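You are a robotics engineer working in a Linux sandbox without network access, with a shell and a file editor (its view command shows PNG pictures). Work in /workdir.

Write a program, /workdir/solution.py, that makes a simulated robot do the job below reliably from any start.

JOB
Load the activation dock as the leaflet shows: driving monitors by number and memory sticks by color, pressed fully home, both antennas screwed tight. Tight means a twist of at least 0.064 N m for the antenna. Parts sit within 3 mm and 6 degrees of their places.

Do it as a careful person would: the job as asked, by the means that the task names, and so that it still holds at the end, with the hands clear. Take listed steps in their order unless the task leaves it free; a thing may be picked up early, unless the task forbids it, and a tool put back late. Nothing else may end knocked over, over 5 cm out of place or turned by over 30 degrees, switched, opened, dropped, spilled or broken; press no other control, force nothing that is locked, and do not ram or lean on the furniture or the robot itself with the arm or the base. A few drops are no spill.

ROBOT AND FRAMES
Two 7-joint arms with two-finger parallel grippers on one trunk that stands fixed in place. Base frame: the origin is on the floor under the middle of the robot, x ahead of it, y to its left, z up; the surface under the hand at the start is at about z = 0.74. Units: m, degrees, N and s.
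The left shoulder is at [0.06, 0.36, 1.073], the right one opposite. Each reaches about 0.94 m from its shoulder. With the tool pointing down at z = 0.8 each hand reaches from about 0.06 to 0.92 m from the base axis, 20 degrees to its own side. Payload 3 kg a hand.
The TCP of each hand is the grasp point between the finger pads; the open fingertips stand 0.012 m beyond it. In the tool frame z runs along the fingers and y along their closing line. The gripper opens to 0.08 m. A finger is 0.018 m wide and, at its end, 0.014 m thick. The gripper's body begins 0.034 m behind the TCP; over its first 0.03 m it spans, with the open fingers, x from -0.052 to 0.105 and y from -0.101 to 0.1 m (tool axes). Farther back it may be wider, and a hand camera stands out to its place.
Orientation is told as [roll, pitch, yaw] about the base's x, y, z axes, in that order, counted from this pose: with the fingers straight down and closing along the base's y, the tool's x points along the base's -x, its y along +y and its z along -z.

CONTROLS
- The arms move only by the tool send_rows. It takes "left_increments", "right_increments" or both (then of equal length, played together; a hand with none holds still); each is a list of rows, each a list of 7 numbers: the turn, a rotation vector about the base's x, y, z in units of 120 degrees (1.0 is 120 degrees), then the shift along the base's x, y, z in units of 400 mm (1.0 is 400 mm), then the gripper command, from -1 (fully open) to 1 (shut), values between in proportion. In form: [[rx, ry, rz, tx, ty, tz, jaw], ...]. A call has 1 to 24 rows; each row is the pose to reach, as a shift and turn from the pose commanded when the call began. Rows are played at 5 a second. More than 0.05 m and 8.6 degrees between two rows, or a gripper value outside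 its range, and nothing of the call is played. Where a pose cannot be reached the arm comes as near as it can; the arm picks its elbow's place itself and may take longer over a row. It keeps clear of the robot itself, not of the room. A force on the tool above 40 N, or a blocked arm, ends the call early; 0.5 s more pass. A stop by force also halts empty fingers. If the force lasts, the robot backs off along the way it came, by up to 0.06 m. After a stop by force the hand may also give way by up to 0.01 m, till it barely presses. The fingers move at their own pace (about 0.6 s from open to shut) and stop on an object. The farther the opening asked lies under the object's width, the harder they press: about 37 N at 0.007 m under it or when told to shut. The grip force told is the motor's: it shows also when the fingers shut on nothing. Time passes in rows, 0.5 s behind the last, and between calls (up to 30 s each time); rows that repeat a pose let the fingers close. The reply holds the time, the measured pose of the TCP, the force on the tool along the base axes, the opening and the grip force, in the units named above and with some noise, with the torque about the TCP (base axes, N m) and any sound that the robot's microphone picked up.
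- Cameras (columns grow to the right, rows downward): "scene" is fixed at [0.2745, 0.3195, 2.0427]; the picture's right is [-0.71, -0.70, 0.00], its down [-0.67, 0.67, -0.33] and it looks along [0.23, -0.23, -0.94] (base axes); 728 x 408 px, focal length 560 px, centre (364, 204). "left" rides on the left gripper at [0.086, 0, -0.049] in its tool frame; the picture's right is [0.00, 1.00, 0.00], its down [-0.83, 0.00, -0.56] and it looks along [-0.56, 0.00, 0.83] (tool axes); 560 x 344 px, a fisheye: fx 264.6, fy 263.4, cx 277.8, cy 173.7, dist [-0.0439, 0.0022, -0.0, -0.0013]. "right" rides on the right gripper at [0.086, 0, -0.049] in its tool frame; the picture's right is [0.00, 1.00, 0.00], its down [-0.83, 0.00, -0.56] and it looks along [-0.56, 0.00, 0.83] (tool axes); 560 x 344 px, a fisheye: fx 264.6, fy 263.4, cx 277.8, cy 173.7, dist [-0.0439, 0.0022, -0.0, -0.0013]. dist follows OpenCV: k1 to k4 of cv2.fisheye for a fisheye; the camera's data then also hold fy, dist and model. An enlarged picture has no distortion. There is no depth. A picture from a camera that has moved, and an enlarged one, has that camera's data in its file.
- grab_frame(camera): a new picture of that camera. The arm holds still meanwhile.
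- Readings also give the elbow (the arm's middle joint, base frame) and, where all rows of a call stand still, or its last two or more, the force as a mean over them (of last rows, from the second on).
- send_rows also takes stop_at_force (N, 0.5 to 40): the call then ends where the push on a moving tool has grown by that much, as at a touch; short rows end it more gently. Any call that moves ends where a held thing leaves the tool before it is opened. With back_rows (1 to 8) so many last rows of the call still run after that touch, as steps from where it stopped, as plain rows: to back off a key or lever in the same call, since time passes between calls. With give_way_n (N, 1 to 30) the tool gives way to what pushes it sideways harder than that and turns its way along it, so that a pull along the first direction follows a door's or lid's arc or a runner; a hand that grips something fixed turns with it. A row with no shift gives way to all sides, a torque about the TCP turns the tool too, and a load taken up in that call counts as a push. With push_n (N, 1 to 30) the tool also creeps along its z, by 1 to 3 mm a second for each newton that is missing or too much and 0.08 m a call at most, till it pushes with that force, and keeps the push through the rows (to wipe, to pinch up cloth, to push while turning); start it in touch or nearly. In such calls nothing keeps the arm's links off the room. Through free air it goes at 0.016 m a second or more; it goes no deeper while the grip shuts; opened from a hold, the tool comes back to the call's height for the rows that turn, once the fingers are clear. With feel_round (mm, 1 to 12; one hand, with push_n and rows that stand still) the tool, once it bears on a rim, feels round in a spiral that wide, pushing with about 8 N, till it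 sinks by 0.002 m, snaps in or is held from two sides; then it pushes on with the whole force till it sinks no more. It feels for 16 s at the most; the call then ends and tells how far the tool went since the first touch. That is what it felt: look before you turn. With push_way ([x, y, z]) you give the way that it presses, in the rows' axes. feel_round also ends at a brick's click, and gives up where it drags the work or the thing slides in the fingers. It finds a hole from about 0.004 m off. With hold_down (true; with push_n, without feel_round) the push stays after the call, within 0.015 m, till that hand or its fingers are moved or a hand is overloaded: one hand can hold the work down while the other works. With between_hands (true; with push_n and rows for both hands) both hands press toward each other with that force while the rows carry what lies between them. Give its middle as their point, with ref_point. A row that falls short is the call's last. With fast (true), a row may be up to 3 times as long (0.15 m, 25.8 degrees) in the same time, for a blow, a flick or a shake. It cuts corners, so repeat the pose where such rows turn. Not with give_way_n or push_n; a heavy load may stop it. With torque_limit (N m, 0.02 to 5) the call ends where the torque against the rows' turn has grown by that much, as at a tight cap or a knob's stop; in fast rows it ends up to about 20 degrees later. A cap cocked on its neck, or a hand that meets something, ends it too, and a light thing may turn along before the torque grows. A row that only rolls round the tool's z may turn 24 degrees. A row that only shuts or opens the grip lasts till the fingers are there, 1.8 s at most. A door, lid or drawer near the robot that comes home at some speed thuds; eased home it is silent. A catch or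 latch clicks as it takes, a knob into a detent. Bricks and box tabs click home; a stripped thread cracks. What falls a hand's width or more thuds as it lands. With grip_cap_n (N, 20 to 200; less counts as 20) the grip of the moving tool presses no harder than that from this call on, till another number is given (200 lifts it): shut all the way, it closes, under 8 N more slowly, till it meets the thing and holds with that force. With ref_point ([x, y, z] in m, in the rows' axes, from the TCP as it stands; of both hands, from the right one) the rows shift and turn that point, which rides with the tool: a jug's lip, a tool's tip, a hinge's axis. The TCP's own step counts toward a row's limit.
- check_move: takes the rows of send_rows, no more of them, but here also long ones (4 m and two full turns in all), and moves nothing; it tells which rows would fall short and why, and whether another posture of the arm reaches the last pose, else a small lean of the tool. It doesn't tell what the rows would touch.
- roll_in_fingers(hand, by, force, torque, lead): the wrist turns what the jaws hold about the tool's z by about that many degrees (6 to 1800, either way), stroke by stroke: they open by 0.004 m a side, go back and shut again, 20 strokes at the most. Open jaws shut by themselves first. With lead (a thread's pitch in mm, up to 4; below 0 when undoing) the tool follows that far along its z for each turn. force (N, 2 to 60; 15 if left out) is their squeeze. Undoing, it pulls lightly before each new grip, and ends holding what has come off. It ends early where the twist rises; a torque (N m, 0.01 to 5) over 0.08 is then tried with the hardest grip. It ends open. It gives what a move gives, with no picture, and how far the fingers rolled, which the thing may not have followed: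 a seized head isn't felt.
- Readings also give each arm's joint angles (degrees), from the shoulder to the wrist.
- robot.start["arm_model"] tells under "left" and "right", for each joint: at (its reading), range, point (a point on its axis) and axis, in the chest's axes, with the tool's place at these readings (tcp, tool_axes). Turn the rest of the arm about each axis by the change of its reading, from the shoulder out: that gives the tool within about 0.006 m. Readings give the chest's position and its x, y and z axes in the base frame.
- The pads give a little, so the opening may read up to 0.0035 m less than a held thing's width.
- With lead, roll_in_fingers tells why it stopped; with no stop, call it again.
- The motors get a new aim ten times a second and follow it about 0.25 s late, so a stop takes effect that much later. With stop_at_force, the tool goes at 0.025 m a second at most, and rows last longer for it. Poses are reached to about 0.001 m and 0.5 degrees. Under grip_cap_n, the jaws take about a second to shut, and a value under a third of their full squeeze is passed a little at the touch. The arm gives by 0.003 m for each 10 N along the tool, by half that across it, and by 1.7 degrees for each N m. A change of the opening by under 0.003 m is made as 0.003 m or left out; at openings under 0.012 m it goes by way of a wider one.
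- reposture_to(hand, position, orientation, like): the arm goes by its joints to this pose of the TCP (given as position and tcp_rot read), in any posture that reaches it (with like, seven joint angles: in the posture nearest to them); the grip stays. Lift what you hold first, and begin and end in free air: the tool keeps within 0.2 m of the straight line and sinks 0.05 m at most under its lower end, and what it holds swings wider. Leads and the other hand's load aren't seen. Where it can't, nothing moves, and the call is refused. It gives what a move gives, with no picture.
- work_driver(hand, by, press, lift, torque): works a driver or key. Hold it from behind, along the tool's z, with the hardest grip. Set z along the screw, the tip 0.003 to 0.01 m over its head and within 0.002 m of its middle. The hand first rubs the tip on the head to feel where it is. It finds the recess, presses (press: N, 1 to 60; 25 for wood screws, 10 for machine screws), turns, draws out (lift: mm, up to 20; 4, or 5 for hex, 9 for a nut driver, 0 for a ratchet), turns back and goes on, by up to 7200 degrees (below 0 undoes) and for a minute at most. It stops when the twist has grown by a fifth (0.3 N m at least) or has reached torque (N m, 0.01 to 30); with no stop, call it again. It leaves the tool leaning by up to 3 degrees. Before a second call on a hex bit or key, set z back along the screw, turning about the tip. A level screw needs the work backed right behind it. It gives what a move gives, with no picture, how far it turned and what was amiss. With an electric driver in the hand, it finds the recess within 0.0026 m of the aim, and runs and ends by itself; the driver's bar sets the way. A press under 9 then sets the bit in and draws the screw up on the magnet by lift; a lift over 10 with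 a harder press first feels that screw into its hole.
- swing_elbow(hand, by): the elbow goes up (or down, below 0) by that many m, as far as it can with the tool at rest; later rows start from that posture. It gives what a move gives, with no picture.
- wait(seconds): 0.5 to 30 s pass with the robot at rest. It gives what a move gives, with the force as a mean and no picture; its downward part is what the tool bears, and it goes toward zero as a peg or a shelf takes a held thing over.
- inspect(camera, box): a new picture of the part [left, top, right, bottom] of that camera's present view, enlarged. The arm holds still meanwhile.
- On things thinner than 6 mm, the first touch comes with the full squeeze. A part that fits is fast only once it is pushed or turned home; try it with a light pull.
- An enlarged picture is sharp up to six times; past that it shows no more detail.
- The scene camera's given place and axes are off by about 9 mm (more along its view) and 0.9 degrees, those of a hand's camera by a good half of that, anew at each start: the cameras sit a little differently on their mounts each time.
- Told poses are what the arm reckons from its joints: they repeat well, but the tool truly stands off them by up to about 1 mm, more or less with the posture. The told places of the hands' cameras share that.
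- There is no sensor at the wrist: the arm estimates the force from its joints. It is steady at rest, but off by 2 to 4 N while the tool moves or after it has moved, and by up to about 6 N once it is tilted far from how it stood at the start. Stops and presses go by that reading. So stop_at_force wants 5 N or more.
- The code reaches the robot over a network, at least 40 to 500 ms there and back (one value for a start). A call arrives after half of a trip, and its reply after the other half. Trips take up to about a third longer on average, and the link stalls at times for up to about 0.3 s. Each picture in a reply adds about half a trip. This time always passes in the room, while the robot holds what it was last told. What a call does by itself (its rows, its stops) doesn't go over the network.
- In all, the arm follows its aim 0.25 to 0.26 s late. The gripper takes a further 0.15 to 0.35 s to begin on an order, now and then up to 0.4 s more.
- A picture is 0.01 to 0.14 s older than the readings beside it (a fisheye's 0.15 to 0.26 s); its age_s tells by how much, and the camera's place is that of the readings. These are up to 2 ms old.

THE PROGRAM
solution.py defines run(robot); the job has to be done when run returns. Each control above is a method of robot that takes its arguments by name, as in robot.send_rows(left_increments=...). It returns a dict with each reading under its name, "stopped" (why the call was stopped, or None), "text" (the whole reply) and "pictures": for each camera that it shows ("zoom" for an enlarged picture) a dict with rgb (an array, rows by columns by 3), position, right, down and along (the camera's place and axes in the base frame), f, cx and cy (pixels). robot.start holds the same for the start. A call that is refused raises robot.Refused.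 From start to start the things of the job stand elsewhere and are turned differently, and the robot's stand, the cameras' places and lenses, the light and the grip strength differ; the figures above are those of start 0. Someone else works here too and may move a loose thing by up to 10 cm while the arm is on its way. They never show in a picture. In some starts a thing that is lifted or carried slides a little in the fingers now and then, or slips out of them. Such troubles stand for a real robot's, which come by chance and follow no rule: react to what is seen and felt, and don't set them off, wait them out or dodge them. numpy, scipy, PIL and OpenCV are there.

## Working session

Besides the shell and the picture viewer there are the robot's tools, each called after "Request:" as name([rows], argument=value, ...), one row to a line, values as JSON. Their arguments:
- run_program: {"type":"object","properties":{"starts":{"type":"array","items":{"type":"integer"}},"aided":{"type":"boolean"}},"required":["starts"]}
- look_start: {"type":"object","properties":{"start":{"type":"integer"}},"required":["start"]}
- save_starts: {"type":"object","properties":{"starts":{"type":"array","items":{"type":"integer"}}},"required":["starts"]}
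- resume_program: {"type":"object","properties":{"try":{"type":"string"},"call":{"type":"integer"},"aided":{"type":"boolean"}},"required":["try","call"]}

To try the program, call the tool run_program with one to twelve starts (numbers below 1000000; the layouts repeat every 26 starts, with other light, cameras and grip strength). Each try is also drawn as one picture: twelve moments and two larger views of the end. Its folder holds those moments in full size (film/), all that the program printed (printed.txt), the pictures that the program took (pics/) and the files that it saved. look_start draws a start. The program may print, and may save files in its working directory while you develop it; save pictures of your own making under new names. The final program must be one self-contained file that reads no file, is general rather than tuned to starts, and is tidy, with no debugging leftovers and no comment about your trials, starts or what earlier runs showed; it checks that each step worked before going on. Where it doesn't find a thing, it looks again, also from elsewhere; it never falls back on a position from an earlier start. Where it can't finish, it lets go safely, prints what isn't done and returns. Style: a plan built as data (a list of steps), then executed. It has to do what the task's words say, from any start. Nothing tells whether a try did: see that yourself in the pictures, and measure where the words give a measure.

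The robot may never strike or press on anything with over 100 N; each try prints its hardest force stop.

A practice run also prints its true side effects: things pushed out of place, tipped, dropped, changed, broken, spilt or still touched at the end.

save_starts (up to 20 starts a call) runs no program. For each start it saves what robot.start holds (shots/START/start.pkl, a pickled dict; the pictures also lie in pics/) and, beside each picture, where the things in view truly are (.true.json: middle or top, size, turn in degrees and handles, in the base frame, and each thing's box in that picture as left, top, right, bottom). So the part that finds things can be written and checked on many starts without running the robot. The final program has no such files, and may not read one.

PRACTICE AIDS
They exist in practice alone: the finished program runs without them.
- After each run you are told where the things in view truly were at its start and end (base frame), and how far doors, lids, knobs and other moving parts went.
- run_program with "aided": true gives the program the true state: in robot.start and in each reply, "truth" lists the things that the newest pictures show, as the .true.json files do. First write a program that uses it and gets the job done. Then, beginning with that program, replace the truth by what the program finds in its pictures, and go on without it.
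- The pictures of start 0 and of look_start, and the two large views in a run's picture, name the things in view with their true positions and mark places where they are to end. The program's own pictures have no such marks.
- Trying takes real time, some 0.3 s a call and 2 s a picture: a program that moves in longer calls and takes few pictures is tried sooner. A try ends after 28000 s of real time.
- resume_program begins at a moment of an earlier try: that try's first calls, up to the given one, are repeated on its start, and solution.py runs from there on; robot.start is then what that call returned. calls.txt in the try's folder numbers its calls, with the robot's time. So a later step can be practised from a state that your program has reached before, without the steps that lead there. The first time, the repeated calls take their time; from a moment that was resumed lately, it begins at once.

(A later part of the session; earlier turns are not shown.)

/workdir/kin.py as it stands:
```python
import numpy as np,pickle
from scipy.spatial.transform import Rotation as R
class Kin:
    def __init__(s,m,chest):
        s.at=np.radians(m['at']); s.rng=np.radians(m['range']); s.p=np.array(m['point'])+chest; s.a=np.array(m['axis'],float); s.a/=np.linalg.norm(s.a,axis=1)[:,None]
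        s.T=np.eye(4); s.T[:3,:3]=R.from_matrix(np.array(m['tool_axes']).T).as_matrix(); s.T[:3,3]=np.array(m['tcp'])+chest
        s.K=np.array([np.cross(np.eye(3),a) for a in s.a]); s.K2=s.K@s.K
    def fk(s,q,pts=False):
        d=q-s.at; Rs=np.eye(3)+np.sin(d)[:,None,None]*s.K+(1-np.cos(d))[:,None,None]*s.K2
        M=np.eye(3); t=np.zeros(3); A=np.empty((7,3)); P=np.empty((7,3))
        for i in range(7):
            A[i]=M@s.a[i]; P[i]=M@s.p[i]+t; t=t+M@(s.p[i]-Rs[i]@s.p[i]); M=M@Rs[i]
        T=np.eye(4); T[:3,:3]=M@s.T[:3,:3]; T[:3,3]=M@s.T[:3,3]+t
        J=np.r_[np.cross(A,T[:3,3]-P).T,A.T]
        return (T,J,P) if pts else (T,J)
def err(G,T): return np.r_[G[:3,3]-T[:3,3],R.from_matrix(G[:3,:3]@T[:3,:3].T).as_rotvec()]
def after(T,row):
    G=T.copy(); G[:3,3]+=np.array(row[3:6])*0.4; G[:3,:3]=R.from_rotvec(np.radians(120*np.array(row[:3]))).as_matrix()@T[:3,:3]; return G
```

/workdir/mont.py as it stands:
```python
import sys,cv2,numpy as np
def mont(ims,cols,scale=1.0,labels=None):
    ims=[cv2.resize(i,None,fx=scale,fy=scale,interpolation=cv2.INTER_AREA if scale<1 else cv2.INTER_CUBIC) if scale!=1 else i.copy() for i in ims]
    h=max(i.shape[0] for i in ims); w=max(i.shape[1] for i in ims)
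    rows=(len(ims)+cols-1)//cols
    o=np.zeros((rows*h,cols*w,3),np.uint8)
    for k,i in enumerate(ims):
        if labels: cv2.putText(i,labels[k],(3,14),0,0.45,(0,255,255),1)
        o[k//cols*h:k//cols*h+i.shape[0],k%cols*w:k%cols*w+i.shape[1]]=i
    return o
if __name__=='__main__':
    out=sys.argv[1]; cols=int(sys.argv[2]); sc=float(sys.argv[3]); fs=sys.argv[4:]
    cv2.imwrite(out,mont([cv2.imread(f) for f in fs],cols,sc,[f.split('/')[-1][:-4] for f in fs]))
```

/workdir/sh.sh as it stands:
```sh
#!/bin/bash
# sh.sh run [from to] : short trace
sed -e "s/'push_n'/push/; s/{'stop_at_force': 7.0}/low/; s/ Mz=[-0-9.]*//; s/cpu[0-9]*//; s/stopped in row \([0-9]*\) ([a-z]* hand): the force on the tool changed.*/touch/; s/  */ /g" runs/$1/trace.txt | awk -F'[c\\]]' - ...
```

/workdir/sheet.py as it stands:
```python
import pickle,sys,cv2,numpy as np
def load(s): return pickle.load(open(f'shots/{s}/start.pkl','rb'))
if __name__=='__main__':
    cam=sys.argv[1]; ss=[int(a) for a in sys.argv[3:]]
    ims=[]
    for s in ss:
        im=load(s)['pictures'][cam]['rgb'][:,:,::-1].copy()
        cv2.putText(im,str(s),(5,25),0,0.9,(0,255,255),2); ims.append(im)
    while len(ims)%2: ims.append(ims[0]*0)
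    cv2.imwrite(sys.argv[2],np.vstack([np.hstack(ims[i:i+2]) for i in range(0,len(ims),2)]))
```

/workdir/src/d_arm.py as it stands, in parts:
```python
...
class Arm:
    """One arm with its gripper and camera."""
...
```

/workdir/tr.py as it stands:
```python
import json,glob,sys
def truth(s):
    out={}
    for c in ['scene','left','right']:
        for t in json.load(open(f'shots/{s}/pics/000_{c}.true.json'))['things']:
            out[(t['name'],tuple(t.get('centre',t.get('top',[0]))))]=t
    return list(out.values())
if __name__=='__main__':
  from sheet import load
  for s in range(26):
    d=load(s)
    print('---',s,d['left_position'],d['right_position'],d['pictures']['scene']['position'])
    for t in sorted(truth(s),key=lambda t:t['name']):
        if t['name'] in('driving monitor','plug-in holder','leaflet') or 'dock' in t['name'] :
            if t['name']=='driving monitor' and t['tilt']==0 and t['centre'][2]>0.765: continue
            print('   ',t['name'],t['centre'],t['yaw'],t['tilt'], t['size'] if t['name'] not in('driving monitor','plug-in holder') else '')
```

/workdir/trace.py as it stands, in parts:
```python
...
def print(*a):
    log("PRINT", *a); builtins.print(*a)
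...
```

```bash
cd /workdir; cat src/c_vision.py
```

```text
# ---------------------------------------------------------------- pictures

# The told place of a hand camera in the tool frame (x right, y down, z along the view).
CAMERA = pose((0.086, 0, -0.0493), turn(Y, -34.23) @ turn(Z, 90))


def ramp(value, low, high):
    return np.clip((value - low) / (high - low), 0, 1)


def likeness(rgb, colour):
    """From 0 to 1, how well white-balanced pixels match a named colour."""
    shape = rgb.shape[:-1]
    hsv = cv2.cvtColor(np.ascontiguousarray(rgb, np.float32).reshape(-1, 1, 3), cv2.COLOR_RGB2HSV)
    hue, saturation, value = (hsv[:, 0, channel].reshape(shape) for channel in range(3))
    if colour == "black":
        return ramp(value, 0.62, 0.22)
    if colour == "white":
        return ramp(rgb.min(axis=-1), 0.40, 1.0) * ramp(saturation, 0.30, 0.10)
    wanted, slack, least = COLOURS[colour]
    match = ramp(np.abs(wrapped(hue - wanted)), slack + 5, slack - 5) * ramp(value, 0.10, 0.22)
    match *= ramp(saturation, least - 0.12, least + 0.12)
    return match * ramp(saturation, 0.68, 0.56) if colour == "wood" else match


class View:
    """A white-balanced picture and the camera that took it."""

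    def __init__(self, picture, opening=0.0):
        self.lens, self.opening = picture, opening
        axes = np.array([picture["right"], picture["down"], picture["along"]], float).T
        self.told = pose(picture["position"], Rotation.from_matrix(axes).as_matrix())
        self.raw = cv2.GaussianBlur(picture["rgb"].astype(np.float32), (0, 0), 0.8)
        self.adjust(180.0, np.eye(4))

    def adjust(self, white, mount, shift=np.zeros(3)):
        """Sets the white balance, the camera's error on its mount and the arm's own error."""
        self.image = self.raw / np.float32(white)
        self.tool = shifted(self.told, shift) @ inverse(CAMERA)
        self.camera = shifted(self.told, shift) @ mount
        self.eye = self.camera[:3, 3]

    def pixels(self, points):
        return project(self.lens, apply(inverse(self.camera), points))

    def shows(self, points, border=2):
        height, width = self.image.shape[:2]
        pixels = self.pixels(points)
        inside = ((pixels >= border) & (pixels < (width - border, height - border))).all(axis=-1)
        if self.lens.get("model") == "fisheye":
            inside &= np.linalg.norm(pixels - (width / 2, height / 2), axis=-1) < 0.48 * width
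        return inside

    def colours(self, points):
        """The colours seen towards an (m, n, 3) array of points."""
        pixels = self.pixels(points).astype(np.float32)
        return cv2.remap(self.image, pixels, None, cv2.INTER_LINEAR, borderMode=cv2.BORDER_REPLICATE)

    def pixel_size(self, point):
        return np.linalg.norm(point - self.eye) / self.lens["f"]


def project(lens, local):
    """Pixels of points given in the camera's own frame."""
    if lens.get("model") == "fisheye":
        radius = np.maximum(np.hypot(local[..., 0], local[..., 1]), 1e-9)
        theta = np.arctan2(radius, local[..., 2])
        bent = theta * (1 + sum(k * np.minimum(theta, 1.3) ** (2 * i + 2)
                                for i, k in enumerate(lens["dist"])))
        flat = local[..., :2] * (bent / radius)[..., None]
    else:
        flat = local[..., :2] / np.maximum(local[..., 2:], 1e-3)
    return flat * (lens["f"], lens.get("fy", lens["f"])) + (lens["cx"], lens["cy"])


def plane_grid(frame, half_x, half_y, spacing):
    """Points of the frame's xy plane, laid out like a picture with x to the right and y up."""
    xs = np.arange(-round(half_x / spacing), round(half_x / spacing) + 1) * spacing
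    ys = np.arange(round(half_y / spacing), -round(half_y / spacing) - 1, -1) * spacing
    return apply(frame, np.stack(np.broadcast_arrays(xs[None, :], ys[:, None], 0.0), axis=-1))


def own_hand(view):
    """The parts of the gripper that stand in a hand camera's view."""
    fingers = [view.tool @ pose(rotation=turn(Z, yaw)) @ pose(view.opening / 2 * Y) for yaw in (0, 180)]
    return [(view.tool, PALM)] + [(frame, FINGER) for frame in fingers]


def hidden(eye, points, bodies, margin=0.0):
    """Which points lie behind one of the bodies, each a (pose, pieces) pair."""
    mask = np.zeros(len(points), bool)
    rays = unit(points - eye)
    for frame, pieces in bodies:
        back = inverse(frame)
        for piece in pieces:
            towards = apply(frame, piece.middle) - eye
            near = rays @ towards > np.sqrt(max(0, towards @ towards - (piece.size + 2 * margin) ** 2))
            if near.any():
                mask[near] |= piece.crossing(apply(back, eye), apply(back, points[near]), margin) < 1
    return mask


# ---------------------------------------------------------------- fitting shapes to edges

def silhouette(pieces, spacing=1.2 * MM):
    """An edge model: for an eye in the thing's frame, it yields (points, normals, colour)."""
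    def edges(eye):
        for piece in pieces:
            if piece.colour is None:
                continue
            points, normals = piece.outline(eye, spacing)
            keep = np.ones(len(points), bool)
            for other in pieces:
                if other is not piece:
                    at = other.crossing(eye, points + 0.4 * MM * normals)
                    keep &= np.isinf(at) if other.colour == piece.colour else at > 1
            yield points[keep], normals[keep], piece.colour
    return edges


def printed(marks, spacing=2.5 * MM, corner=2 * MM):
    """An edge model of flat polygons in the thing's xy plane."""
    samples = {}
    for corners, colour in marks:
        corners = np.c_[np.array(corners, float) * MM, np.zeros(len(corners))]
        for a, b in zip(corners, np.roll(corners, -1, axis=0)):
            length, way = np.linalg.norm(b - a), unit(b - a)
            along = np.linspace(corner, length - corner, max(2, int(length / spacing)))
            samples.setdefault(colour, []).extend((a + s * way, way) for s in along)
    samples = {colour: np.array(pairs) for colour, pairs in samples.items()}

    def edges(eye):
        for colour, pairs in samples.items():
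            points, ways = pairs[:, 0], pairs[:, 1]
            yield points, unit(np.cross(ways, eye - points)), colour
    return edges


DOCK_EDGES = printed(DOCK_MARKS)


def pad_edges(eye):
    """An edge model of the dark pads of the open fingers, in the tool frame."""
    points, normals = [], []
    for side in (-1, 1):
        for a, b, outward in (((10.55, 42, 8.06), (10.55, 47, 8.06), Z),
                              ((10.55, 48.14, 8.06), (10.75, 48.08, -7.25), Y),
                              ((10.75, 46.73, -7.25), (-5.6, 46.73, -7.25), Y),
                              ((-5.6, 42, -7.25), (-5.6, 45.7, -7.25), -Z)):
            a, b, outward = (np.array(v) * (MM, side * MM, MM) for v in (a, b, outward))
            normal = unit(np.cross(a - eye, b - eye))
            points.extend(np.linspace(a, b, 14)[1:-1])
            normals.extend([normal * np.sign(normal @ outward)] * 12)
    yield np.array(points), np.array(normals), "black"


def measure_edges(view, model, frame, reach, bodies=()):
    """Looks across the model's edges for where each colour ends.

    Returns the points and normals, how far out the edge was seen, and how clearly.
    """
    found = [np.empty((0, 8))]
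    bodies = () if model is pad_edges else [*own_hand(view), *bodies]
    for points, normals, colour in model(apply(inverse(frame), view.eye)):
        points, normals = apply(frame, points), normals @ frame[:3, :3].T
        keep = view.shows(points + reach * normals) & view.shows(points - reach * normals)
        keep &= ~hidden(view.eye, points, bodies, min(reach, 1.5 * MM))
        points, normals = points[keep], normals[keep]
        if not len(points):
            continue
        step = max(0.7 * view.pixel_size(points.mean(axis=0)), reach / 20)
        count = int(np.ceil(reach / step)) + 4
        offsets = np.arange(-count, count + 1) * step
        strip = points[:, None] + offsets[None, :, None] * normals[:, None]
        aside = 1.5 * step * unit(np.cross(normals, points - view.eye))[:, None]
        profile = sum(view.colours(strip + k * aside) for k in (-1, 0, 1)) / 3
        drop = cv2.filter2D(likeness(profile, colour).astype(np.float32), -1,
                            np.float32([[1, 2.2, 2, 0, -2, -2.2, -1]]) / 5.2)
        peak = 4 + (drop * (1 - 0.4 * (offsets / offsets[-1]) ** 2))[:, 4:-4].argmax(axis=1)
        index = np.arange(len(peak))
        window = profile[index[:, None], peak[:, None] + np.arange(-4, 5)]
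        contrast = unit(window[:, 0] - window[:, -1])
        slope = np.maximum(-(np.diff(window, axis=1) * contrast[:, None]).sum(axis=2), 1e-6) ** 2
        fine = slope @ np.arange(-3.5, 4) / slope.sum(axis=1)
        found.append(np.c_[points, normals, offsets[peak] + fine * step,
                           ramp(drop[index, peak], 0.03, 0.18)])
    found = np.vstack(found)
    return found[:, :3], found[:, 3:6], found[:, 6], found[:, 7]


def robust_step(jacobian, offsets, weights, scale, stiffness, pull):
    """Least squares that shrugs off stray edges, with springs that pull the step towards `pull`."""
    step = np.zeros(jacobian.shape[1])
    for softness in (4, 2, 1, 1, 1):
        trust = weights / (1 + ((jacobian @ step - offsets) / (softness * scale)) ** 2) ** 2
        normal = jacobian.T @ (jacobian * trust[:, None]) + stiffness
        step = np.linalg.solve(normal, jacobian.T @ (trust * offsets) + stiffness @ pull)
    return step


def springs(firmness, axes=np.eye(3)):
    """Stiffness against three shifts and three turns along the given axes.

    A firmness of 1 holds as one edge point would (for turns, one that is 20 mm out).
    """
    rotation = np.kron(np.eye(2), axes)
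    return rotation @ np.diag(np.array(firmness) * np.repeat([1, 0.02 ** 2], 3)) @ rotation.T


FREE, FIXED = 0.02, 1e5
ON_A_LEVEL = springs([FREE, FREE, FIXED, FIXED, FIXED, FREE])
PLUMB = springs([FREE, FREE, FREE, FIXED, FIXED, FREE])
ANY_WAY = springs([FREE] * 6)


def fit(views, model, start, stiffness, reaches=(4, 2.5, 1.2, 0.7), bodies=()):
    """Fits a pose to the edges in the views; returns it and the share of edges that agree."""
    frame, agreement = start, 0.0
    for reach in np.array(reaches) * MM:
        measured = [measure_edges(view, model, frame, reach, bodies) for view in views]
        points, normals, offsets, weights = (np.concatenate(part) for part in zip(*measured))
        if len(points) < 10:
            return start, 0.0
        jacobian = np.c_[normals, np.cross(points - frame[:3, 3], normals)]
        step = robust_step(jacobian, offsets, weights, 0.3 * reach, stiffness,
                           difference(start, frame))
        frame = nudged(frame, step)
        agreement = np.mean(weights * (np.abs(jacobian @ step - offsets) < 0.5 * reach))
    return frame, agreement


# ---------------------------------------------------------------- the dock

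def match_pattern(image, grid, pattern, half_sizes, yaws):
    """Slides and turns a pattern (1 mm a pixel, origin in the middle) over a picture of a plane.

    Returns the best correlation and the pattern's pose there.
    """
    spacing = np.linalg.norm(grid[0, 1] - grid[0, 0])
    image = np.float32(image + 0.3 * (np.indices(image.shape).sum(axis=0) % 2))
    pattern = cv2.GaussianBlur(pattern, (0, 0), 0.8 * spacing / MM)
    best = (-1, None)
    for yaw in yaws:
        local = plane_grid(flat_pose(0, 0, 0, -yaw), *half_sizes, spacing)[..., :2] / MM
        template = cv2.remap(pattern, np.float32(local * (1, -1) + len(pattern) // 2), None,
                             cv2.INTER_LINEAR, borderMode=cv2.BORDER_REPLICATE)
        _, score, _, (column, row) = cv2.minMaxLoc(
            cv2.matchTemplate(image, template, cv2.TM_CCOEFF_NORMED))
        if score > best[0]:
            middle = grid[row + template.shape[0] // 2, column + template.shape[1] // 2]
            best = score, flat_pose(*middle, yaw + heading(grid[0, 1] - grid[0, 0]))
    return best


def drawn(polygons, background, size=441):
    """A pattern from (corners in mm, value) pairs."""
    pattern = np.full((size, size), background, np.float32)
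    for corners, value in polygons:
        cv2.fillConvexPoly(pattern, np.int32(np.round(np.array(corners) * (1, -1) + size // 2)), value)
    return pattern


def spot_dock(views):
    """The dock's rough pose by its pattern of sockets, and the view that shows it best."""
    grid = plane_grid(flat_pose(0.7, 0, TABLE + DOCK_HEIGHT, -90), 0.5, 0.35, 3 * MM)
    pattern = drawn([(corners, float(colour == "white")) for corners, colour in DOCK_MARKS[:12]], 0.5)
    matches = [(*match_pattern(view.colours(grid).mean(axis=2), grid, pattern, (0.111, 0.066),
                               range(-40, 41, 2)), view) for view in views]
    score, dock, view = max(matches, key=lambda match: match[0])
    if score < 0.6:
        raise Trouble("the dock is not in view")
    return dock, view


def dock_white(view, dock):
    """The raw colour of the white socket frames."""
    spots = [[(x + dx, y + dy, 0) for dx in (-18, -6, 6, 18) for dy in (-12, 12)]
             for x, y in SOCKETS.values()]
    pixels = view.pixels(apply(dock, np.array(spots) * MM)).astype(np.float32)
    return np.median(cv2.remap(view.raw, pixels, None, cv2.INTER_LINEAR).reshape(-1, 3), axis=0)


def calibrate(dock_views, pad_view, dock, white):
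    """Finds the camera's true mount and the dock's pose together; also the share that agrees."""
    views = [pad_view, *dock_views]
    for view in views:
        view.adjust(white, np.eye(4))
    pads, _ = fit([pad_view], pad_edges, pad_view.tool, springs([FREE] * 3 + [30] * 3),
                  (12, 8, 5, 3, 1.5))
    mount = inverse(pad_view.told) @ pad_view.tool @ inverse(pads) @ pad_view.told
    stiffness = np.zeros((12, 12))
    stiffness[:6, :6] = springs([FREE, FREE, 100, 1e4, 1e4, FREE])
    stiffness[6:, 6:] = ANY_WAY
    for reach in np.array([8, 6, 4, 2.5, 1.5, 1.2]) * MM:
        rows = []
        for view in views:
            view.adjust(white, mount)
            on_dock = view is not pad_view
            points, normals, offsets, weights = (
                measure_edges(view, DOCK_EDGES, dock, reach) if on_dock
                else measure_edges(view, pad_edges, view.tool, reach / 2))
            axes = view.camera[:3, :3]
            rows.append(np.c_[on_dock * np.c_[normals, np.cross(points - dock[:3, 3], normals)],
                              -normals @ axes, -np.cross(points - view.eye, normals) @ axes,
                              offsets, weights * (1 if on_dock else 10)])
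        rows = np.vstack(rows)
        level = flat_pose(*dock[:2, 3], TABLE + DOCK_HEIGHT, heading(dock[:3, 0]))
        step = robust_step(rows[:, :12], rows[:, 12], rows[:, 13], 0.35 * reach, stiffness,
                           np.r_[difference(level, dock), np.zeros(6)])
        dock, mount = nudged(dock, step[:6]), mount @ nudged(np.eye(4), step[6:])
    agree = np.abs(rows[:, :12] @ step - rows[:, 12]) < 0.6 * MM
    return dock, mount, np.average(agree, weights=rows[:, 13] + 0.1)
```

```bash
cd /workdir; cat src/c_vision2.py; cat dev.py; cat t14.py
```

```text
# ---------------------------------------------------------------- finding things

def telling(view, points, colour, bodies):
    """Which points the view shows, neither behind a known thing nor before one of that colour."""
    alike = [(frame, [piece for piece in pieces if piece.colour == colour]) for frame, pieces in bodies]
    seen = view.shows(points)
    seen[seen] = ~hidden(view.eye, points[seen], [*own_hand(view), *bodies], 1 * MM)
    seen[seen] = ~hidden(view.eye, 3 * points[seen] - 2 * view.eye, alike, 2 * MM)
    return seen


def blend(views, points, colour, bodies):
    """How well an (m, n, 3) array of points matches the colour, averaged over the views."""
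    total, count = 0.0, 0.2 * len(views)
    for view in views:
        seen = telling(view, points, colour, bodies)
        total, count = total + seen * likeness(view.colours(points), colour), count + seen
    return np.float32(1.2 * total / count)


def spot_leaflet(views, dock):
    """The leaflet's pose, by the bright edge along its foot."""
    grid = plane_grid(dock @ pose((0, 0.21, -DOCK_HEIGHT)), 0.45, 0.13, 3 * MM)
    image = blend(views, grid, "white", [(dock, DOCK_SHAPE)])
    edge = ramp(cv2.filter2D(image, -1, np.float32([[1], [0], [0], [0], [-1]])), 0.03, 0.15)
    score, leaflet = match_pattern(edge, grid, drawn([(rectangle(0, 0, 210, 5), 1.0)], 0, 521),
                                   (0.235, 0.018), range(-24, 25))
    if score < 0.5:
        return None
    sheet = plane_grid(leaflet @ pose((0, 0.035, 0.048), turn(X, 54)), 0.33, 0.045, 3 * MM)
    rise = np.gradient(np.median(blend(views, sheet, "white", [(dock, DOCK_SHAPE)]), axis=0))
    return leaflet @ pose((np.argmax(rise[:-140] - rise[140:]) - 40) * 3 * MM * X)


def spot_holder(views, dock, sign):
    """The pose of the wooden holder to the left (sign 1) or right of the dock."""
    grid = plane_grid(dock @ pose((-0.26 * sign, 0, HOLDER_HEIGHT - DOCK_HEIGHT)), 0.25, 0.30, 4 * MM)
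    solid = [(dock, DOCK_SHAPE)]
    score, holder = match_pattern(blend(views, grid, "wood", solid), grid,
                                  drawn([(rectangle(0, 0, 53, 90), 1.0)], 0), (0.07, 0.107),
                                  range(-90, 90, 3))
    if score < 0.5:
        return None
    return fit(views, silhouette(HOLDER_SHAPE, 4 * MM), shifted(holder, -HOLDER_HEIGHT / 2 * Z),
               ON_A_LEVEL, (8, 5, 3), solid)[0]


def inside(points, bodies, margin=0.0):
    """Which points lie in one of the bodies, or within the margin of it."""
    mask = np.zeros(points.shape[:-1], bool)
    for frame, pieces in bodies:
        local = apply(inverse(frame), points)
        for piece in pieces:
            near = np.linalg.norm(local - piece.middle, axis=-1) < piece.size + 2 * margin
            mask[near] |= piece.distance(local[near]) < margin
    return mask


def likely_places(views, dock, colour, bodies, count):
    """Where over the table all views show a small lump of the colour, likeliest first."""
    grid = np.array([plane_grid(dock @ pose((0.02, -0.01, level * MM - DOCK_HEIGHT)), 0.38, 0.25, 5 * MM)
                     for level in (6, 16, 28, 40, 52, 64)])
    levels = [blend(views, level, colour, bodies) for level in grid]
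    share = np.array([cv2.morphologyEx(level, cv2.MORPH_TOPHAT, np.ones((13, 13))) for level in levels])
    if colour == "black":
        share = np.array([cv2.morphologyEx(level, cv2.MORPH_TOPHAT, np.ones((6, 6))) for level in share])
    share *= ~inside(grid, bodies, 3 * MM)
    for _ in range(count):
        best = np.unravel_index(share.argmax(), share.shape)
        if share[best] < 0.15:
            return
        yield grid[best]
        share[np.linalg.norm((grid - grid[best])[..., :2], axis=-1) < 0.035] = 0


def centre_of(views, rough, colour, bodies):
    """The middle of the coloured lump next to a rough place."""
    steps = np.arange(-10, 11) * 3 * MM
    points = rough + np.stack(np.meshgrid(steps, steps, steps), axis=-1).reshape(21, -1, 3)
    share = blend(views, points, colour, bodies)
    share *= (points[..., 2] > TABLE) & ~inside(points, bodies)
    weights = np.maximum(share - 0.7 * share.max(), 0) + 1e-9
    return np.average(points.reshape(-1, 3), axis=0, weights=weights.ravel())


class Patch:
    """The piece of a view round a point, for scoring filled silhouettes."""

    HALF, SPACING = 30, 1.6 * MM

    def __init__(self, view, centre, pieces, bodies):
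        self.camera = pose(view.eye, facing(centre - view.eye))
        self.focal = np.linalg.norm(centre - view.eye) / self.SPACING
        self.pieces = pieces
        half = self.HALF * self.SPACING
        grid = plane_grid(pose(centre, self.camera[:3, :3]), half, half, self.SPACING)[::-1]
        nearer = grid + 0.02 * unit(view.eye - grid)
        gains = [np.zeros(grid.shape[:2])] * (len(pieces) + 1)
        for index, piece in enumerate(pieces):
            if piece.colour:
                match = np.float32(likeness(view.colours(grid), piece.colour))
                if piece.colour != "black":
                    match = cv2.morphologyEx(match, cv2.MORPH_CLOSE, np.ones((5, 5)))
                gains[index + 1] = telling(view, nearer, piece.colour, bodies) * (match - 0.4)
        self.gains = np.array(gains)
        self.worth = np.mean(self.gains[1, 15:-15, 15:-15] != 0) ** 3 / self.focal

    def scores(self, frames, floor):
        """For each pose, how far the pixels of its silhouette above the floor bear it out."""
        pixels = []
        for piece in self.pieces:
            corners = np.einsum("nij,kj->nki", frames[:, :3, :3], piece.extremes) + frames[:, None, :3, 3]
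            corners[..., 2] = np.maximum(corners[..., 2], floor)
            local = apply(inverse(self.camera), corners)
            pixels.append(np.int32(16 * (local[..., :2] / local[..., 2:] * self.focal + self.HALF)))
        eye_heights = ((self.camera[:3, 3] - frames[:, :3, 3]) * frames[:, :3, 2]).sum(axis=1)
        spans = np.array([(p.extremes[:, 2].min(), p.extremes[:, 2].max()) for p in self.pieces])
        result = np.zeros(len(frames))
        for number, height in enumerate(eye_heights):
            labels = np.zeros(self.gains.shape[1:], np.uint8)
            for index in np.argsort(-np.abs(spans - height).sum(axis=1)):
                cv2.fillConvexPoly(labels, cv2.convexHull(pixels[index][number]), int(index) + 1, shift=4)
            result[number] = np.take_along_axis(self.gains, labels[None], 0).sum()
        return result


def attitudes(round_part):
    """Rotations that cover every way a part may lie; its half turn is left open."""
    for lean in (0, 30, 60, 90, 120, 150, 180):
        for azimuth in range(0, 360 if 0 < lean < 180 else 180, 20):
            for spin in range(0, 180 if 0 < lean < 180 and not round_part else 1, 30):
                yield turn(Z, azimuth) @ turn(X, lean) @ turn(Z, spin)


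def squared(frame, round_part, within):
    """The frame with its steepest axis set plumb (a round part's axis: plumb or level), if near."""
    axis = frame[:3, 2] if round_part else frame[:3, np.abs(frame[2, :3]).argmax()]
    aim = unit(axis * (1, 1, 0)) if round_part and abs(axis[2]) < 0.7 else Z * np.sign(axis[2])
    off = angle_between(axis, aim)
    return turned(frame, np.cross(axis, aim), off) if off < within else frame


def refine(views, start, part, bodies):
    """A part's pose fitted to close views, resting squarely if the edges allow; and the agreement."""
    reaches = (5, 4, 3, 2, 1.2, 0.8)
    free, agreement = fit(views, silhouette(part.shape), start, ANY_WAY, reaches, bodies)
    square = fit(views, silhouette(part.shape), squared(free, part.round, 20), PLUMB, reaches, bodies)
    return square if square[1] > agreement - 0.06 else (free, agreement)


def search(views, rough, part, bodies):
    """The pose of a part near a rough place, with the share of its edges that agree."""
    shape, round_part = part.shape, part.round
    centre = centre_of(views, rough, shape[0].colour, bodies)
    column = np.array([(*centre[:2], z) for z in np.arange(TABLE, centre[2], MM)] + [(*centre[:2], TABLE)])
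    floor = max([TABLE, *column[inside(column, bodies), 2]])
    patches = sorted((Patch(view, centre, shape, bodies) for view in views), key=lambda p: -p.worth)[:5]

    def scores(frames):
        return sum(patch.scores(np.array(frames), floor) for patch in patches)

    frames = [pose(centre - rotation @ shape[0].middle, rotation) for rotation in attitudes(round_part)]
    ranked = [frames[index] for index in np.argsort(-scores(frames))]
    seeds = [next(frame for frame in ranked if frame[2, 2] > 0.99)]
    for frame in ranked:
        if len(seeds) < 5 and all(angle_between(frame[:3, 2], seed[:3, 2]) > 45 for seed in seeds):
            seeds.append(frame)
    found = []
    for frame in seeds:
        for size in (4, 4, 4, 2, 2):
            steps = np.diag([MM] * 3 + [0.04] * 3) * size
            tries = [frame] + [nudged(frame, step) for step in (*steps, *-steps)]
            frame = tries[scores(tries).argmax()]
        for start, stiffness in ((frame, ANY_WAY), (squared(frame, round_part, 25), PLUMB)):
            fitted, agreement = fit(views, silhouette(shape), start, stiffness, (4, 3, 2, 1.5), bodies)
            found.append((scores([fitted])[0], agreement, fitted))
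    best = max(1, *(area for area, _, _ in found))
    _, agreement, frame = max(found, key=lambda entry: entry[0] / best + entry[1])
    return frame, agreement


# The centre lines of the printed digits, in mm on a monitor's top face.
DIGITS = {
    1: [(-4, 4.2), (0.3, 6.8), (0.3, -6.5), (-4, -6.5), (4.3, -6.5)],
    2: [(-4, 3.6), (-2.8, 6), (-0.2, 6.8), (2.6, 5.8), (3.5, 3.2), (2, 0.5), (-2.5, -3.3),
        (-4, -6.4), (4, -6.4)],
    3: [(-4, 4.2), (-2.5, 6.3), (0, 6.8), (2.6, 5.8), (3.3, 3.4), (2, 0.9), (-0.8, 0.2),
        (2.4, -0.5), (3.8, -3.2), (2.7, -5.9), (0, -6.7), (-2.8, -6), (-4.2, -3.8)],
    4: [(4.8, -3.4), (-4.6, -3.4), (1.6, 6.6), (2.4, 6.6), (2.4, -6.6)],
    5: [(3.8, 6.6), (-3.2, 6.6), (-3.7, 0.3), (-1.5, 1.6), (0.7, 1.8), (3.2, 0.4), (3.9, -2.5),
        (2.8, -5.6), (0, -6.7), (-2.6, -6), (-4, -4)],
    6: [(3.4, 4.8), (2.2, 6.4), (0, 6.8), (-2.6, 5.3), (-3.8, 1), (-3.6, -3.2), (-2.3, -5.9),
        (0.2, -6.7), (2.8, -5.6), (3.8, -2.6), (2.9, 0.4), (0.5, 1.4), (-1.8, 0.7), (-3.6, -1.5)],
}


def read_number(views, frame):
    """The number on an upright monitor (None if unclear), and its pose with the number upright."""
    readings = []
    for view, half_turn in itertools.product(views, (0, 180)):
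        candidate = frame @ pose(rotation=turn(Z, half_turn))
        rgb = view.colours(plane_grid(candidate @ pose(0.02 * Z), 0.0105, 0.0115, 0.25 * MM))
        ink = np.float32(np.linalg.norm(rgb - np.median(rgb, axis=(0, 1)), axis=-1))
        for number, line in DIGITS.items():
            template = np.zeros((73, 61), np.float32)
            cv2.polylines(template, [np.int32(np.round(np.array(line) * (4, -4) + (30, 36)))], False, 1, 10)
            score = cv2.matchTemplate(ink, cv2.GaussianBlur(template, (0, 0), 1), cv2.TM_CCOEFF_NORMED)
            readings.append((score.max(), number, candidate))
    score, number, candidate = max(readings, key=lambda reading: reading[0])
    return (number if score > 0.72 else None), candidate
import glob,pickle,sys,time,os
for f in sorted(glob.glob('/workdir/src/*.py')): exec(open(f).read())
from mont import mont
np.set_printoptions(suppress=True,linewidth=200,precision=2)
def overlay(view,items,scale=1,raw=True):
    im=np.ascontiguousarray(np.clip(view.image*190,0,255).astype(np.uint8)[:,:,::-1])
    if scale!=1: im=cv2.resize(im,None,fx=scale,fy=scale,interpolation=cv2.INTER_CUBIC)
    for frame,pieces in items:
        for p in pieces:
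            pts,_=p.outline(apply(inverse(frame),view.eye),0.7*MM)
            for q in view.pixels(apply(frame,pts)):
                if abs(q).max()<5000: cv2.circle(im,tuple(int(round(c)) for c in (q+0.5)*scale-0.5),0,(0,255,255) if p.colour!='black' else (255,255,0),-1)
    return im
from dev import *
from tr import truth
from sheet import load
import json
DK=json.load(open('docks.json'))
class Fake: pass
r=Fake(); r.start=load(0); arms=[Arm(r,s,dict(r.start)) for s in('left','right')]
def scene(s,sgn):
    T=truth(s); dock=flat_pose(*DK[str(s)][:2],0.774,-90)
    fixed=[(dock,DOCK_SHAPE+NEIGHBOUR_SHAPE)]; parts=[]
    for t in T:
        f=flat_pose(*t['centre'],t['yaw']) if 'centre' in t else None
        if t['name']=='plug-in holder': fixed.append((f,HOLDER_SHAPE))
        if t['name']=='leaflet': fixed.append((f@pose((0,-0.0965,-0.133)),LEAFLET_SHAPE))
    M=sorted([t for t in T if t['name']=='driving monitor'],key=lambda t:-t['tilt']+sgn*t['centre'][0])
    for i,t in enumerate(M):
        p=monitor(i+1,'red'); p.pose=flat_pose(*t['centre'],t['yaw'])@pose(rotation=turn(X,sgn*t['tilt'])); k=(i*sgn+(sgn<0)*5)%6+1
        p.home=dock@pose((*np.array(SOCKETS[k])*MM,p.seat)); parts.append(p)
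    for t in T:
        left=t.get('centre',[0,0])[1]>dock[1,3]
        if t['name']=='memory stick':
            p=stick('pink' if left else 'purple'); p.home=dock@pose((*np.array(PORTS['pink' if left else 'purple'])*MM,p.seat)); p.pose=flat_pose(*t['centre'],t['yaw']); parts.append(p)
    for t in T:
        left=t.get('centre',[0,0])[1]>dock[1,3]
        if t['name']=='antenna':
            p=antenna('antenna'); p.home=dock@pose((*np.array(STUDS['left' if left else 'right'])*MM,p.seat)); p.pose=flat_pose(*t['centre'],t['yaw']); parts.append(p)
    return dock,fixed,parts
if __name__=='__main__':
  sgn=int(sys.argv[1])
  for s in (map(int,sys.argv[2:]) if len(sys.argv)>2 else range(26)):
    dock,fixed,parts=scene(s,sgn); out=[]; t0=time.time()
    for p in parts:
        o=[]
        for k in range(4):
            rel=Relief(fixed+[(q.pose,q.shape) for q in parts if q is not p])
            R=routes(p,p.home,arms,rel,dock)
            if not R: o.append('NONE'); break
            t=R[0]; place=t.goal@inverse(t.grip); a,b=tool_angles(t.pick)[1],tool_angles(place)[1]
            o.append(f"{t.arm.side[0]}{t.cost:.1f}"+(f"({a:.0f},{b:.0f})" if abs(a)+abs(b)>1 else '')); p.pose=t.goal
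            if np.linalg.norm(t.goal[:3,3]-p.home[:3,3])<1e-4: break
        p.pose=p.home; out.append(p.name[0]+':'+'>'.join(o))
    print(s,*out,'%.0fs'%(time.time()-t0),flush=True)
```

```bash
cd /workdir; cat body.py; cat t16.py; cat t17.py; python - <<'E'
import pickle
s=pickle.load(open('shots/0/start.pkl','rb'))
print(s.keys()); print(s['arm_model'])
E
```

```text
def run(robot):
    seed=int(robot.start["pictures"]["scene"]["rgb"].sum())%100000; rng=np.random.default_rng(seed)
    b=Bench(robot,[]); L=[]
    for a in b.arms: b.park(a)
    a=b.arms[seed%2]; home=a.reading("joint angles"); park=a.tool
    def note(kind,r,**k):
        L.append(dict(kind=kind,side=a.side,q=a.reading("joint angles"),pos=a.reading("position"),rot=a.reading("tcp_rot"),t=a.readings["time_s"],text=r["text"],stopped=r.get("stopped"),keys=[x for x in r if "left" not in x and "right" not in x],**k))
    note("start",a.call("wait",seconds=0.5),model=robot.start["arm_model"],chest=robot.start["chest position"])
    while a.readings["time_s"]<190:
        while True:
            goal=tool_pose((rng.uniform(0.44,0.70),a.sign*rng.uniform(-0.15,0.38),0.93),rng.uniform(-180,180),rng.choice([0,0,-16,16,-32,28,58,-40,50,66]))
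            if a.strain(goal)<0.9: break
        way=a.line(a.tool,goal)[:24]; goal=way[-1]
        try:
            rows=a.rows(way); note("check",a.call("check_move",**{a.side+"_increments":rows}),rows=rows)
            n=3 if rng.random()<0.7 else 24
            for i in range(0,len(way),n):
                rows=a.rows(way[i:i+n]); note("move",a.call("send_rows",**{a.side+"_increments":rows}),rows=rows,goal=way[i:i+n][-1])
        except Trouble as e: L.append(dict(kind="refused",text=str(e)))
        note("rest",a.call("wait",seconds=0.5))
        if gap(a.tool,goal)[0]>0.005 or gap(a.tool,goal)[1]>3 or rng.random()<0.12:
            try: note("reposture",a.call("reposture_to",hand=a.side,position=[float(x) for x in park[:3,3]],orientation=[0,0,0],like=[float(x) for x in home]))
            except Trouble as e: L.append(dict(kind="refused",text=str(e)))
        pickle.dump(L,open("probe.pkl","wb"))
import pickle,glob,re,numpy as np
np.set_printoptions(suppress=True,linewidth=200,precision=0)
for f in sorted(glob.glob('runs/023_*/probe.pkl')):
    L=pickle.load(open(f,'rb')); print('==',f,L[0]['side'],L[0]['q'])
    t=0
    for l in L:
        if l['kind']=='refused': print('  REF',l['text'][:150]); continue
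        if l['kind']=='check' and 'short' in l['text']: print('  chk',re.search(r'\(row.*',l['text'])[0][:110])
        if l['kind'] in('rest','reposture') and ('start3' in f or 'start9' in f): print(l['kind'][:4],l['q'],l['pos']*1000,l['rot'],'%.1f'%(l['t']-t))
        t=l['t']
from kin import *
import glob
np.set_printoptions(suppress=True,linewidth=200,precision=1)
D=[]
for f in sorted(glob.glob('runs/023_*/probe.pkl')):
    L=[l for l in pickle.load(open(f,'rb')) if l['kind']!='refused']; k=Kin(L[0]['model'][L[0]['side']],np.array(L[0]['chest']))
    e=[np.linalg.norm(k.fk(np.radians(l['q']))[0][:3,3]-l['pos']) for l in L]
    for a,b in zip(L,L[1:]):
        if b['kind']=='move' and len(b['rows'])<=3: D.append((k,np.radians(a['q']),np.radians(b['q']),b))
    print(f,'fk err',max(e)*1000)
    for l in L:
        if l['kind']=='move' and ('short' in l['text'] or l['stopped']): print('   ',l['q'],l['stopped'],'|',[x for x in l['text'].split('\n') if 'short' in x][:1],l['keys'][3:])
res=[]
for k,q0,q1,b in D:
    qm=(q0+q1)/2; T,J=k.fk(qm); n=np.linalg.svd(J)[2][-1]; dq=q1-q0
    lim=(qm-k.rng.mean(1))/np.ptp(k.rng,axis=1)*2
    res.append((np.degrees(dq@n),np.degrees(np.linalg.norm(dq)),np.abs(lim).max(),*np.degrees(qm)))
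res=np.array(res); print(len(res),np.percentile(np.abs(res[:,0]),[50,75,90,95,99]))
for r in res[np.argsort(-np.abs(res[:,0]))][:25]: print(r[:2],'%.2f'%r[2],r[3:])
dict_keys(['stopped', 'text', 'time_s', 'left_position', 'left_tcp_rot', 'left_ft_force', 'left_moment', 'left_width', 'left_grasp_force', 'left_joint angles', 'left_elbow', 'right_position', 'right_tcp_rot', 'right_ft_force', 'right_moment', 'right_width', 'right_grasp_force', 'right_joint angles', 'right_elbow', 'chest position', 'chest axes', 'pictures', 'arm_model'])
{'left': {'at': [15.25, -0.05, 4.53, 116.15, 0.03, 63.91, 19.78], 'range': [[-164.0, 164.0], [-99.0, 99.0], [-164.0, 164.0], [6.0, 174.0], [-164.0, 164.0], [-33.0, 179.0], [-209.0, 119.0]], 'point': [[0.06, 0.36, 0.0], [0.06, 0.36, 0.0], [0.0597, 0.3601, 0.316], [0.1374, 0.3322, 0.3161], [0.496, 0.2032, 0.2212], [0.496, 0.2032, 0.2212], [0.5788, 0.1734, 0.1142]], 'axis': [[0.0, 0.0, -1.0], [0.263, 0.9648, 0.0], [0.0008, -0.0002, -1.0], [0.3384, 0.941, 0.0001], [-0.845, 0.3038, 0.44], [0.3382, 0.9411, -0.0004], [0.0003, 0.0003, 1.0]], 'slides': [False, False, False, False, False, False, False], 'tcp': [0.5788, 0.1734, 0.0142], 'tool_axes': [[-1.0, -0.0003, 0.0003], [-0.0003, 1.0, -0.0003], [-0.0003, -0.0003, -1.0]]}, 'right': {'at': [4.18, -0.85, 1.24, 125.91, 0.04, 54.86, 5.43], 'range': [[-164.0, 164.0], [-99.0, 99.0], [-164.0, 164.0], [6.0, 174.0], [-164.0, 164.0], [-33.0, 179.0], [-209.0, 119.0]], 'point': [[0.06, -0.36, 0.0], [0.06, -0.36, 0.0], [0.0553, -0.3603, 0.316], [0.1374, -0.3525, 0.3172], [0.4975, -0.3184, 0.1641], [0.4975, -0.3184, 0.1641], [0.5853, -0.3101, 0.0573]], 'axis': [[0.0, 0.0, 1.0], [-0.073, 0.9973, 0.0], [-0.0148, -0.0011, 0.9999], [-0.0945, 0.9955, -0.0003], [0.8149, 0.0772, -0.5744], [-0.0941, 0.9956, 0.0003], [0.0013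, 0.0004, -1.0]], 'slides': [False, False, False, False, False, False, False], 'tcp': [0.5854, -0.31, -0.0427], 'tool_axes': [[-1.0, 0.0006, -0.0013], [0.0006, 1.0, 0.0004], [0.0013, 0.0004, -1.0]]}}
```

```bash
cd /workdir; ls runs/022_start13 | head -20; grep -n "force" runs/022_start13/trace.txt | grep -v stop_at_force | cut -c1-260 | head; head -c 600 runs/022_start13/calls.txt; cat > t18.py <<'E'
from dev import *
import kin
from sheet import load
class Fake: pass
r=Fake(); r.start=load(0); arms={s:Arm(r,s,dict(r.start)) for s in('left','right')}
for f in sorted(glob.glob('runs/023_*/probe.pkl')):
    L=[l for l in pickle.load(open(f,'rb')) if l['kind']!='refused']; k=kin.Kin(L[0]['model'][L[0]['side']],np.array(L[0]['chest']))
    q=None; out=[]
    for l in L:
        if l['kind'] in('start','reposture'): q=np.radians(l['q']); T=k.fk(q)[0]; low=9
        if l['kind']=='move':
            T=k.fk(q)[0]
            for row in l['rows']:
                G=kin.after(T,row)
                for i in range(3):
                    t,J=k.fk(q); q=q+J.T@np.linalg.solve(J@J.T+1e-4*np.eye(6),kin.err(G,t))
                low=min(low,(q-k.rng[:,0]).min(),(k.rng[:,1]-q).min())
            short='reach' in l['text']
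        if l['kind']=='rest':
            out.append('%.0f/%.0f%s'%(np.abs(np.degrees(q)-l['q']).max(),np.degrees(low),'S' if short else '')); q=np.radians(l['q']); low=9
    print(f[9:17],*out)
E
python t18.py
```

```text
calls.txt
film
film.png
grip_125.pkl
grip_161.pkl
grip_185.pkl
grip_262.pkl
grip_54.pkl
pics
printed.txt
solution.py
state_112.pkl
state_143.pkl
state_148.pkl
state_173.pkl
state_196.pkl
state_249.pkl
state_275.pkl
state_41.pkl
state_66.pkl
50:[499 c264]       r {} p=[451.3  56.8 782.9] ang=[ 3.5 57.3  3.7] F=[2.8 0.4 3.1] Mz=0.170 w=46.1 stopped in row 2 (right hand): the force on the tool passed its limit  
51:[499 c264] PRINT the right arm fell short by 10 mm and 2 degrees (stopped in row 2 (right hand): the force on the tool passed its limit at 49 N (the readings are from after the stop); the commanded pose is now the measured one)
56:[551 c287]       l {} p=[462.7   4.2 802.1] ang=[-89.6 -40.5  -0.2] F=[ 0.3  1.7 -2.8] Mz=0.320 w=45.8 stopped in row 2 (left hand): the force on the tool passed its limit a 
57:[551 c287] PRINT the left arm fell short by 12 mm and 0 degrees (stopped in row 2 (left hand): the force on the tool passed its limit at 40 N (the readings are from after the stop); the commanded pose is now the measured one)
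1 3.0 s send_rows
2 4.8 s send_rows
3 4.8 s grab_frame
4 7.3 s send_rows
5 8.1 s send_rows
6 8.2 s grab_frame
7 10.1 s send_rows
8 10.1 s grab_frame
9 10.2 s inspect
10 10.4 s inspect
11 13.6 s send_rows
12 13.7 s grab_frame
13 13.8 s inspect
14 17.3 s send_rows
15 17.4 s grab_frame
16 17.5 s inspect
17 19.5 s send_rows
18 19.6 s grab_frame
19 23.1 s send_rows
20 23.1 s grab_frame
21 27.1 s send_rows
22 29.3 s send_rows
23 30.1 s send_rows
24 30.2 s grab_frame
25 32.0 s send_rows
26 32.1 s grab_frame
27 32.2 s inspect
28 32.4 s inspect
29 35.8 s send_rows
30 35.9 s grab_frame
31 36.0 s inspectstart10/ 0/25 0/51 0/59 2/16 0/25 1/59 1/62 1/52 0/53 2/36 5/34 0/39 1/20 0/21 1/42 1/19 1/21 0/23 0/49 1/24 1/48 1/47 1/49 2/54 1/59 1/31 2/26 3/30 1/40
start12/ 121/-71 15/1 59/6S 1/11 0/18 1/16 0/16 1/38 2/21 0/38 3/46 0/54 1/39 1/36 0/47 1/30 1/39 1/57 23/25S 1/27 35/21 1/52 2/20
start23/ 1/26 2/23 0/41 2/21 2/53 1/39 1/39 1/61 1/62 1/62 1/22 1/51 1/33 3/21 1/29 1/44 2/47 0/47 1/22 1/43 1/12 1/21 0/17
start24/ 0/24 1/34 1/46 1/42 1/48 2/21 1/19 1/37 3/18 2/51 0/18 1/45 0/50 1/29 2/37 1/46 0/50 1/51 0/54 0/58 1/60 1/51 3/18 1/18
start3/p 0/22 1/23 1/38 1/62 3/31 13/34 2/28 0/35 0/52 1/39 3/16 3/28 2/46 75/6 2/23 0/25 1/58 0/44 0/47 1/43 0/34 1/33 1/55 0/19
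start9/p 0/24 0/54 0/43 0/39 0/54 1/50 1/24 1/28 0/24 1/10 3/21 1/53 1/56 1/58 2/41 1/27 2/19 1/29 1/34 0/41 3/25 1/16 0/20 0/23 0/40 1/41 1/44 0/47 1/7
```

```bash
cd /workdir; W=230 ./sh.sh 022_start13 240 300; ls runs/022_start13/pics | tail -n +1 | awk 'NR%12==0' | head -30; ls runs/022_start13/film
```

```text
[438 c245] survey fix4 monitor 2:[641, -1, 786]l86 monitor 3:[751, -286, 767]l9 monitor 4:[575, 124, 759]l6 monitor 5:[601, 233, 766]l4 monitor 6:[689, -263, 767]l2 ple stick:[636, -304, 773]l1 ink stick:[568, 291, 770]l2 t antenn
[476 c249] examine monitor 2 r a=0.74 [641.7 -1.5 786.3] err=[ 0.7 -0.5 0.3] tilt=90.0/90 misfit=[24.5 4.3 90. ] 
[476 c250] choose r c=4.6 w=46/60 pick=[ 1.4 -32. ] place=[-0. 58.] goal=[442.9 54.7 760. ] at=[-0. 6. 8.5] 
[490 c258] r low p=[634.7 -2. 792.3] ang=[ 1.5 -32. -0. ] F=[ 0.5 -2.1 0. ] w=60.2 
[496 c262] grip a=1.00 d=[ 0.3 -0.1 -0.4] [ 0. 0. -0.] w=46.1 err=[ 1. -0.7 -0.3] tilt=0.2/0 nominal err=[ 0.8 -0.6 -0.8] tilt=0.2/0
[498 c263] r {} p=[449.8 55.9 782.3] ang=[ 3.3 57.5 3.5] F=[-3.9 -3.8 24.1] w=46.1 
[499 c264] r {} p=[451.3 56.8 782.9] ang=[ 3.5 57.3 3.7] F=[2.8 0.4 3.1] w=46.1 stopped in row 2 (right hand): the force on the tool passed its limit 
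[499 c264] PRINT the right arm fell short by 10 mm and 2 degrees (stopped in row 2 (right hand): the force on the tool passed its limit at 49 N (the readings are from after the stop); the commanded pose is now the measured one)
[505 c266] r low p=[635.2 -2.1 792.2] ang=[ 1.6 -32. 0.1] F=[0.7 0. 1.8] w=46.1 
[520 c275] examine monitor 2 r a=0.80 [642.3 -1.9 786.8] err=[0.3 0.1 0.8] tilt=88.7/90 misfit=[23.9 4.8 88.7] 
[525 c277] choose l c=5.1 w=46/60 pick=[-178.6 48. ] place=[-90. -40.7] goal=[462.9 -5.3 760. ] at=[ 0. 9. 14.5] 
[536 c282] l low p=[626.9 -1.9 795.8] ang=[-178.4 47.8 -0.1] F=[ 0.6 -1.3 -1.1] w=59.8 
[551 c287] l {} p=[462.7 4.2 802.1] ang=[-89.6 -40.5 -0.2] F=[ 0.3 1.7 -2.8] w=45.8 stopped in row 2 (left hand): the force on the tool passed its limit a 
[551 c287] PRINT the left arm fell short by 12 mm and 0 degrees (stopped in row 2 (left hand): the force on the tool passed its limit at 40 N (the readings are from after the stop); the commanded pose is now the measured one)
[553 c289] PRINT the left arm fell short by 147 mm and 106 degrees (out of reach)
[556 c290] l low p=[479.5 2.6 777.4] ang=[-100.1 -30.4 0.7] F=[ 0.1 -1.7 -1.5] w=45.8 touch
[561 c294] PRINT the left arm fell short by 164 mm and 43 degrees (out of reach)
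[566 c298] PRINT the left arm fell short by 162 mm and 43 degrees (out of reach)
009_left.png
018_zoom.png
032_zoom.png
044_right.png
080_zoom.png
111_left.png
127_right.png
150_zoom.png
189_zoom.png
226_zoom.png
255_left.png
270_right.png
284_zoom.png
00_0s.png
01_36s.png
02_90s.png
03_134s.png
04_221s.png
05_312s.png
06_386s.png
07_553s.png
08_755s.png
09_980s.png
10_1086s.png
11_1215s.png
```

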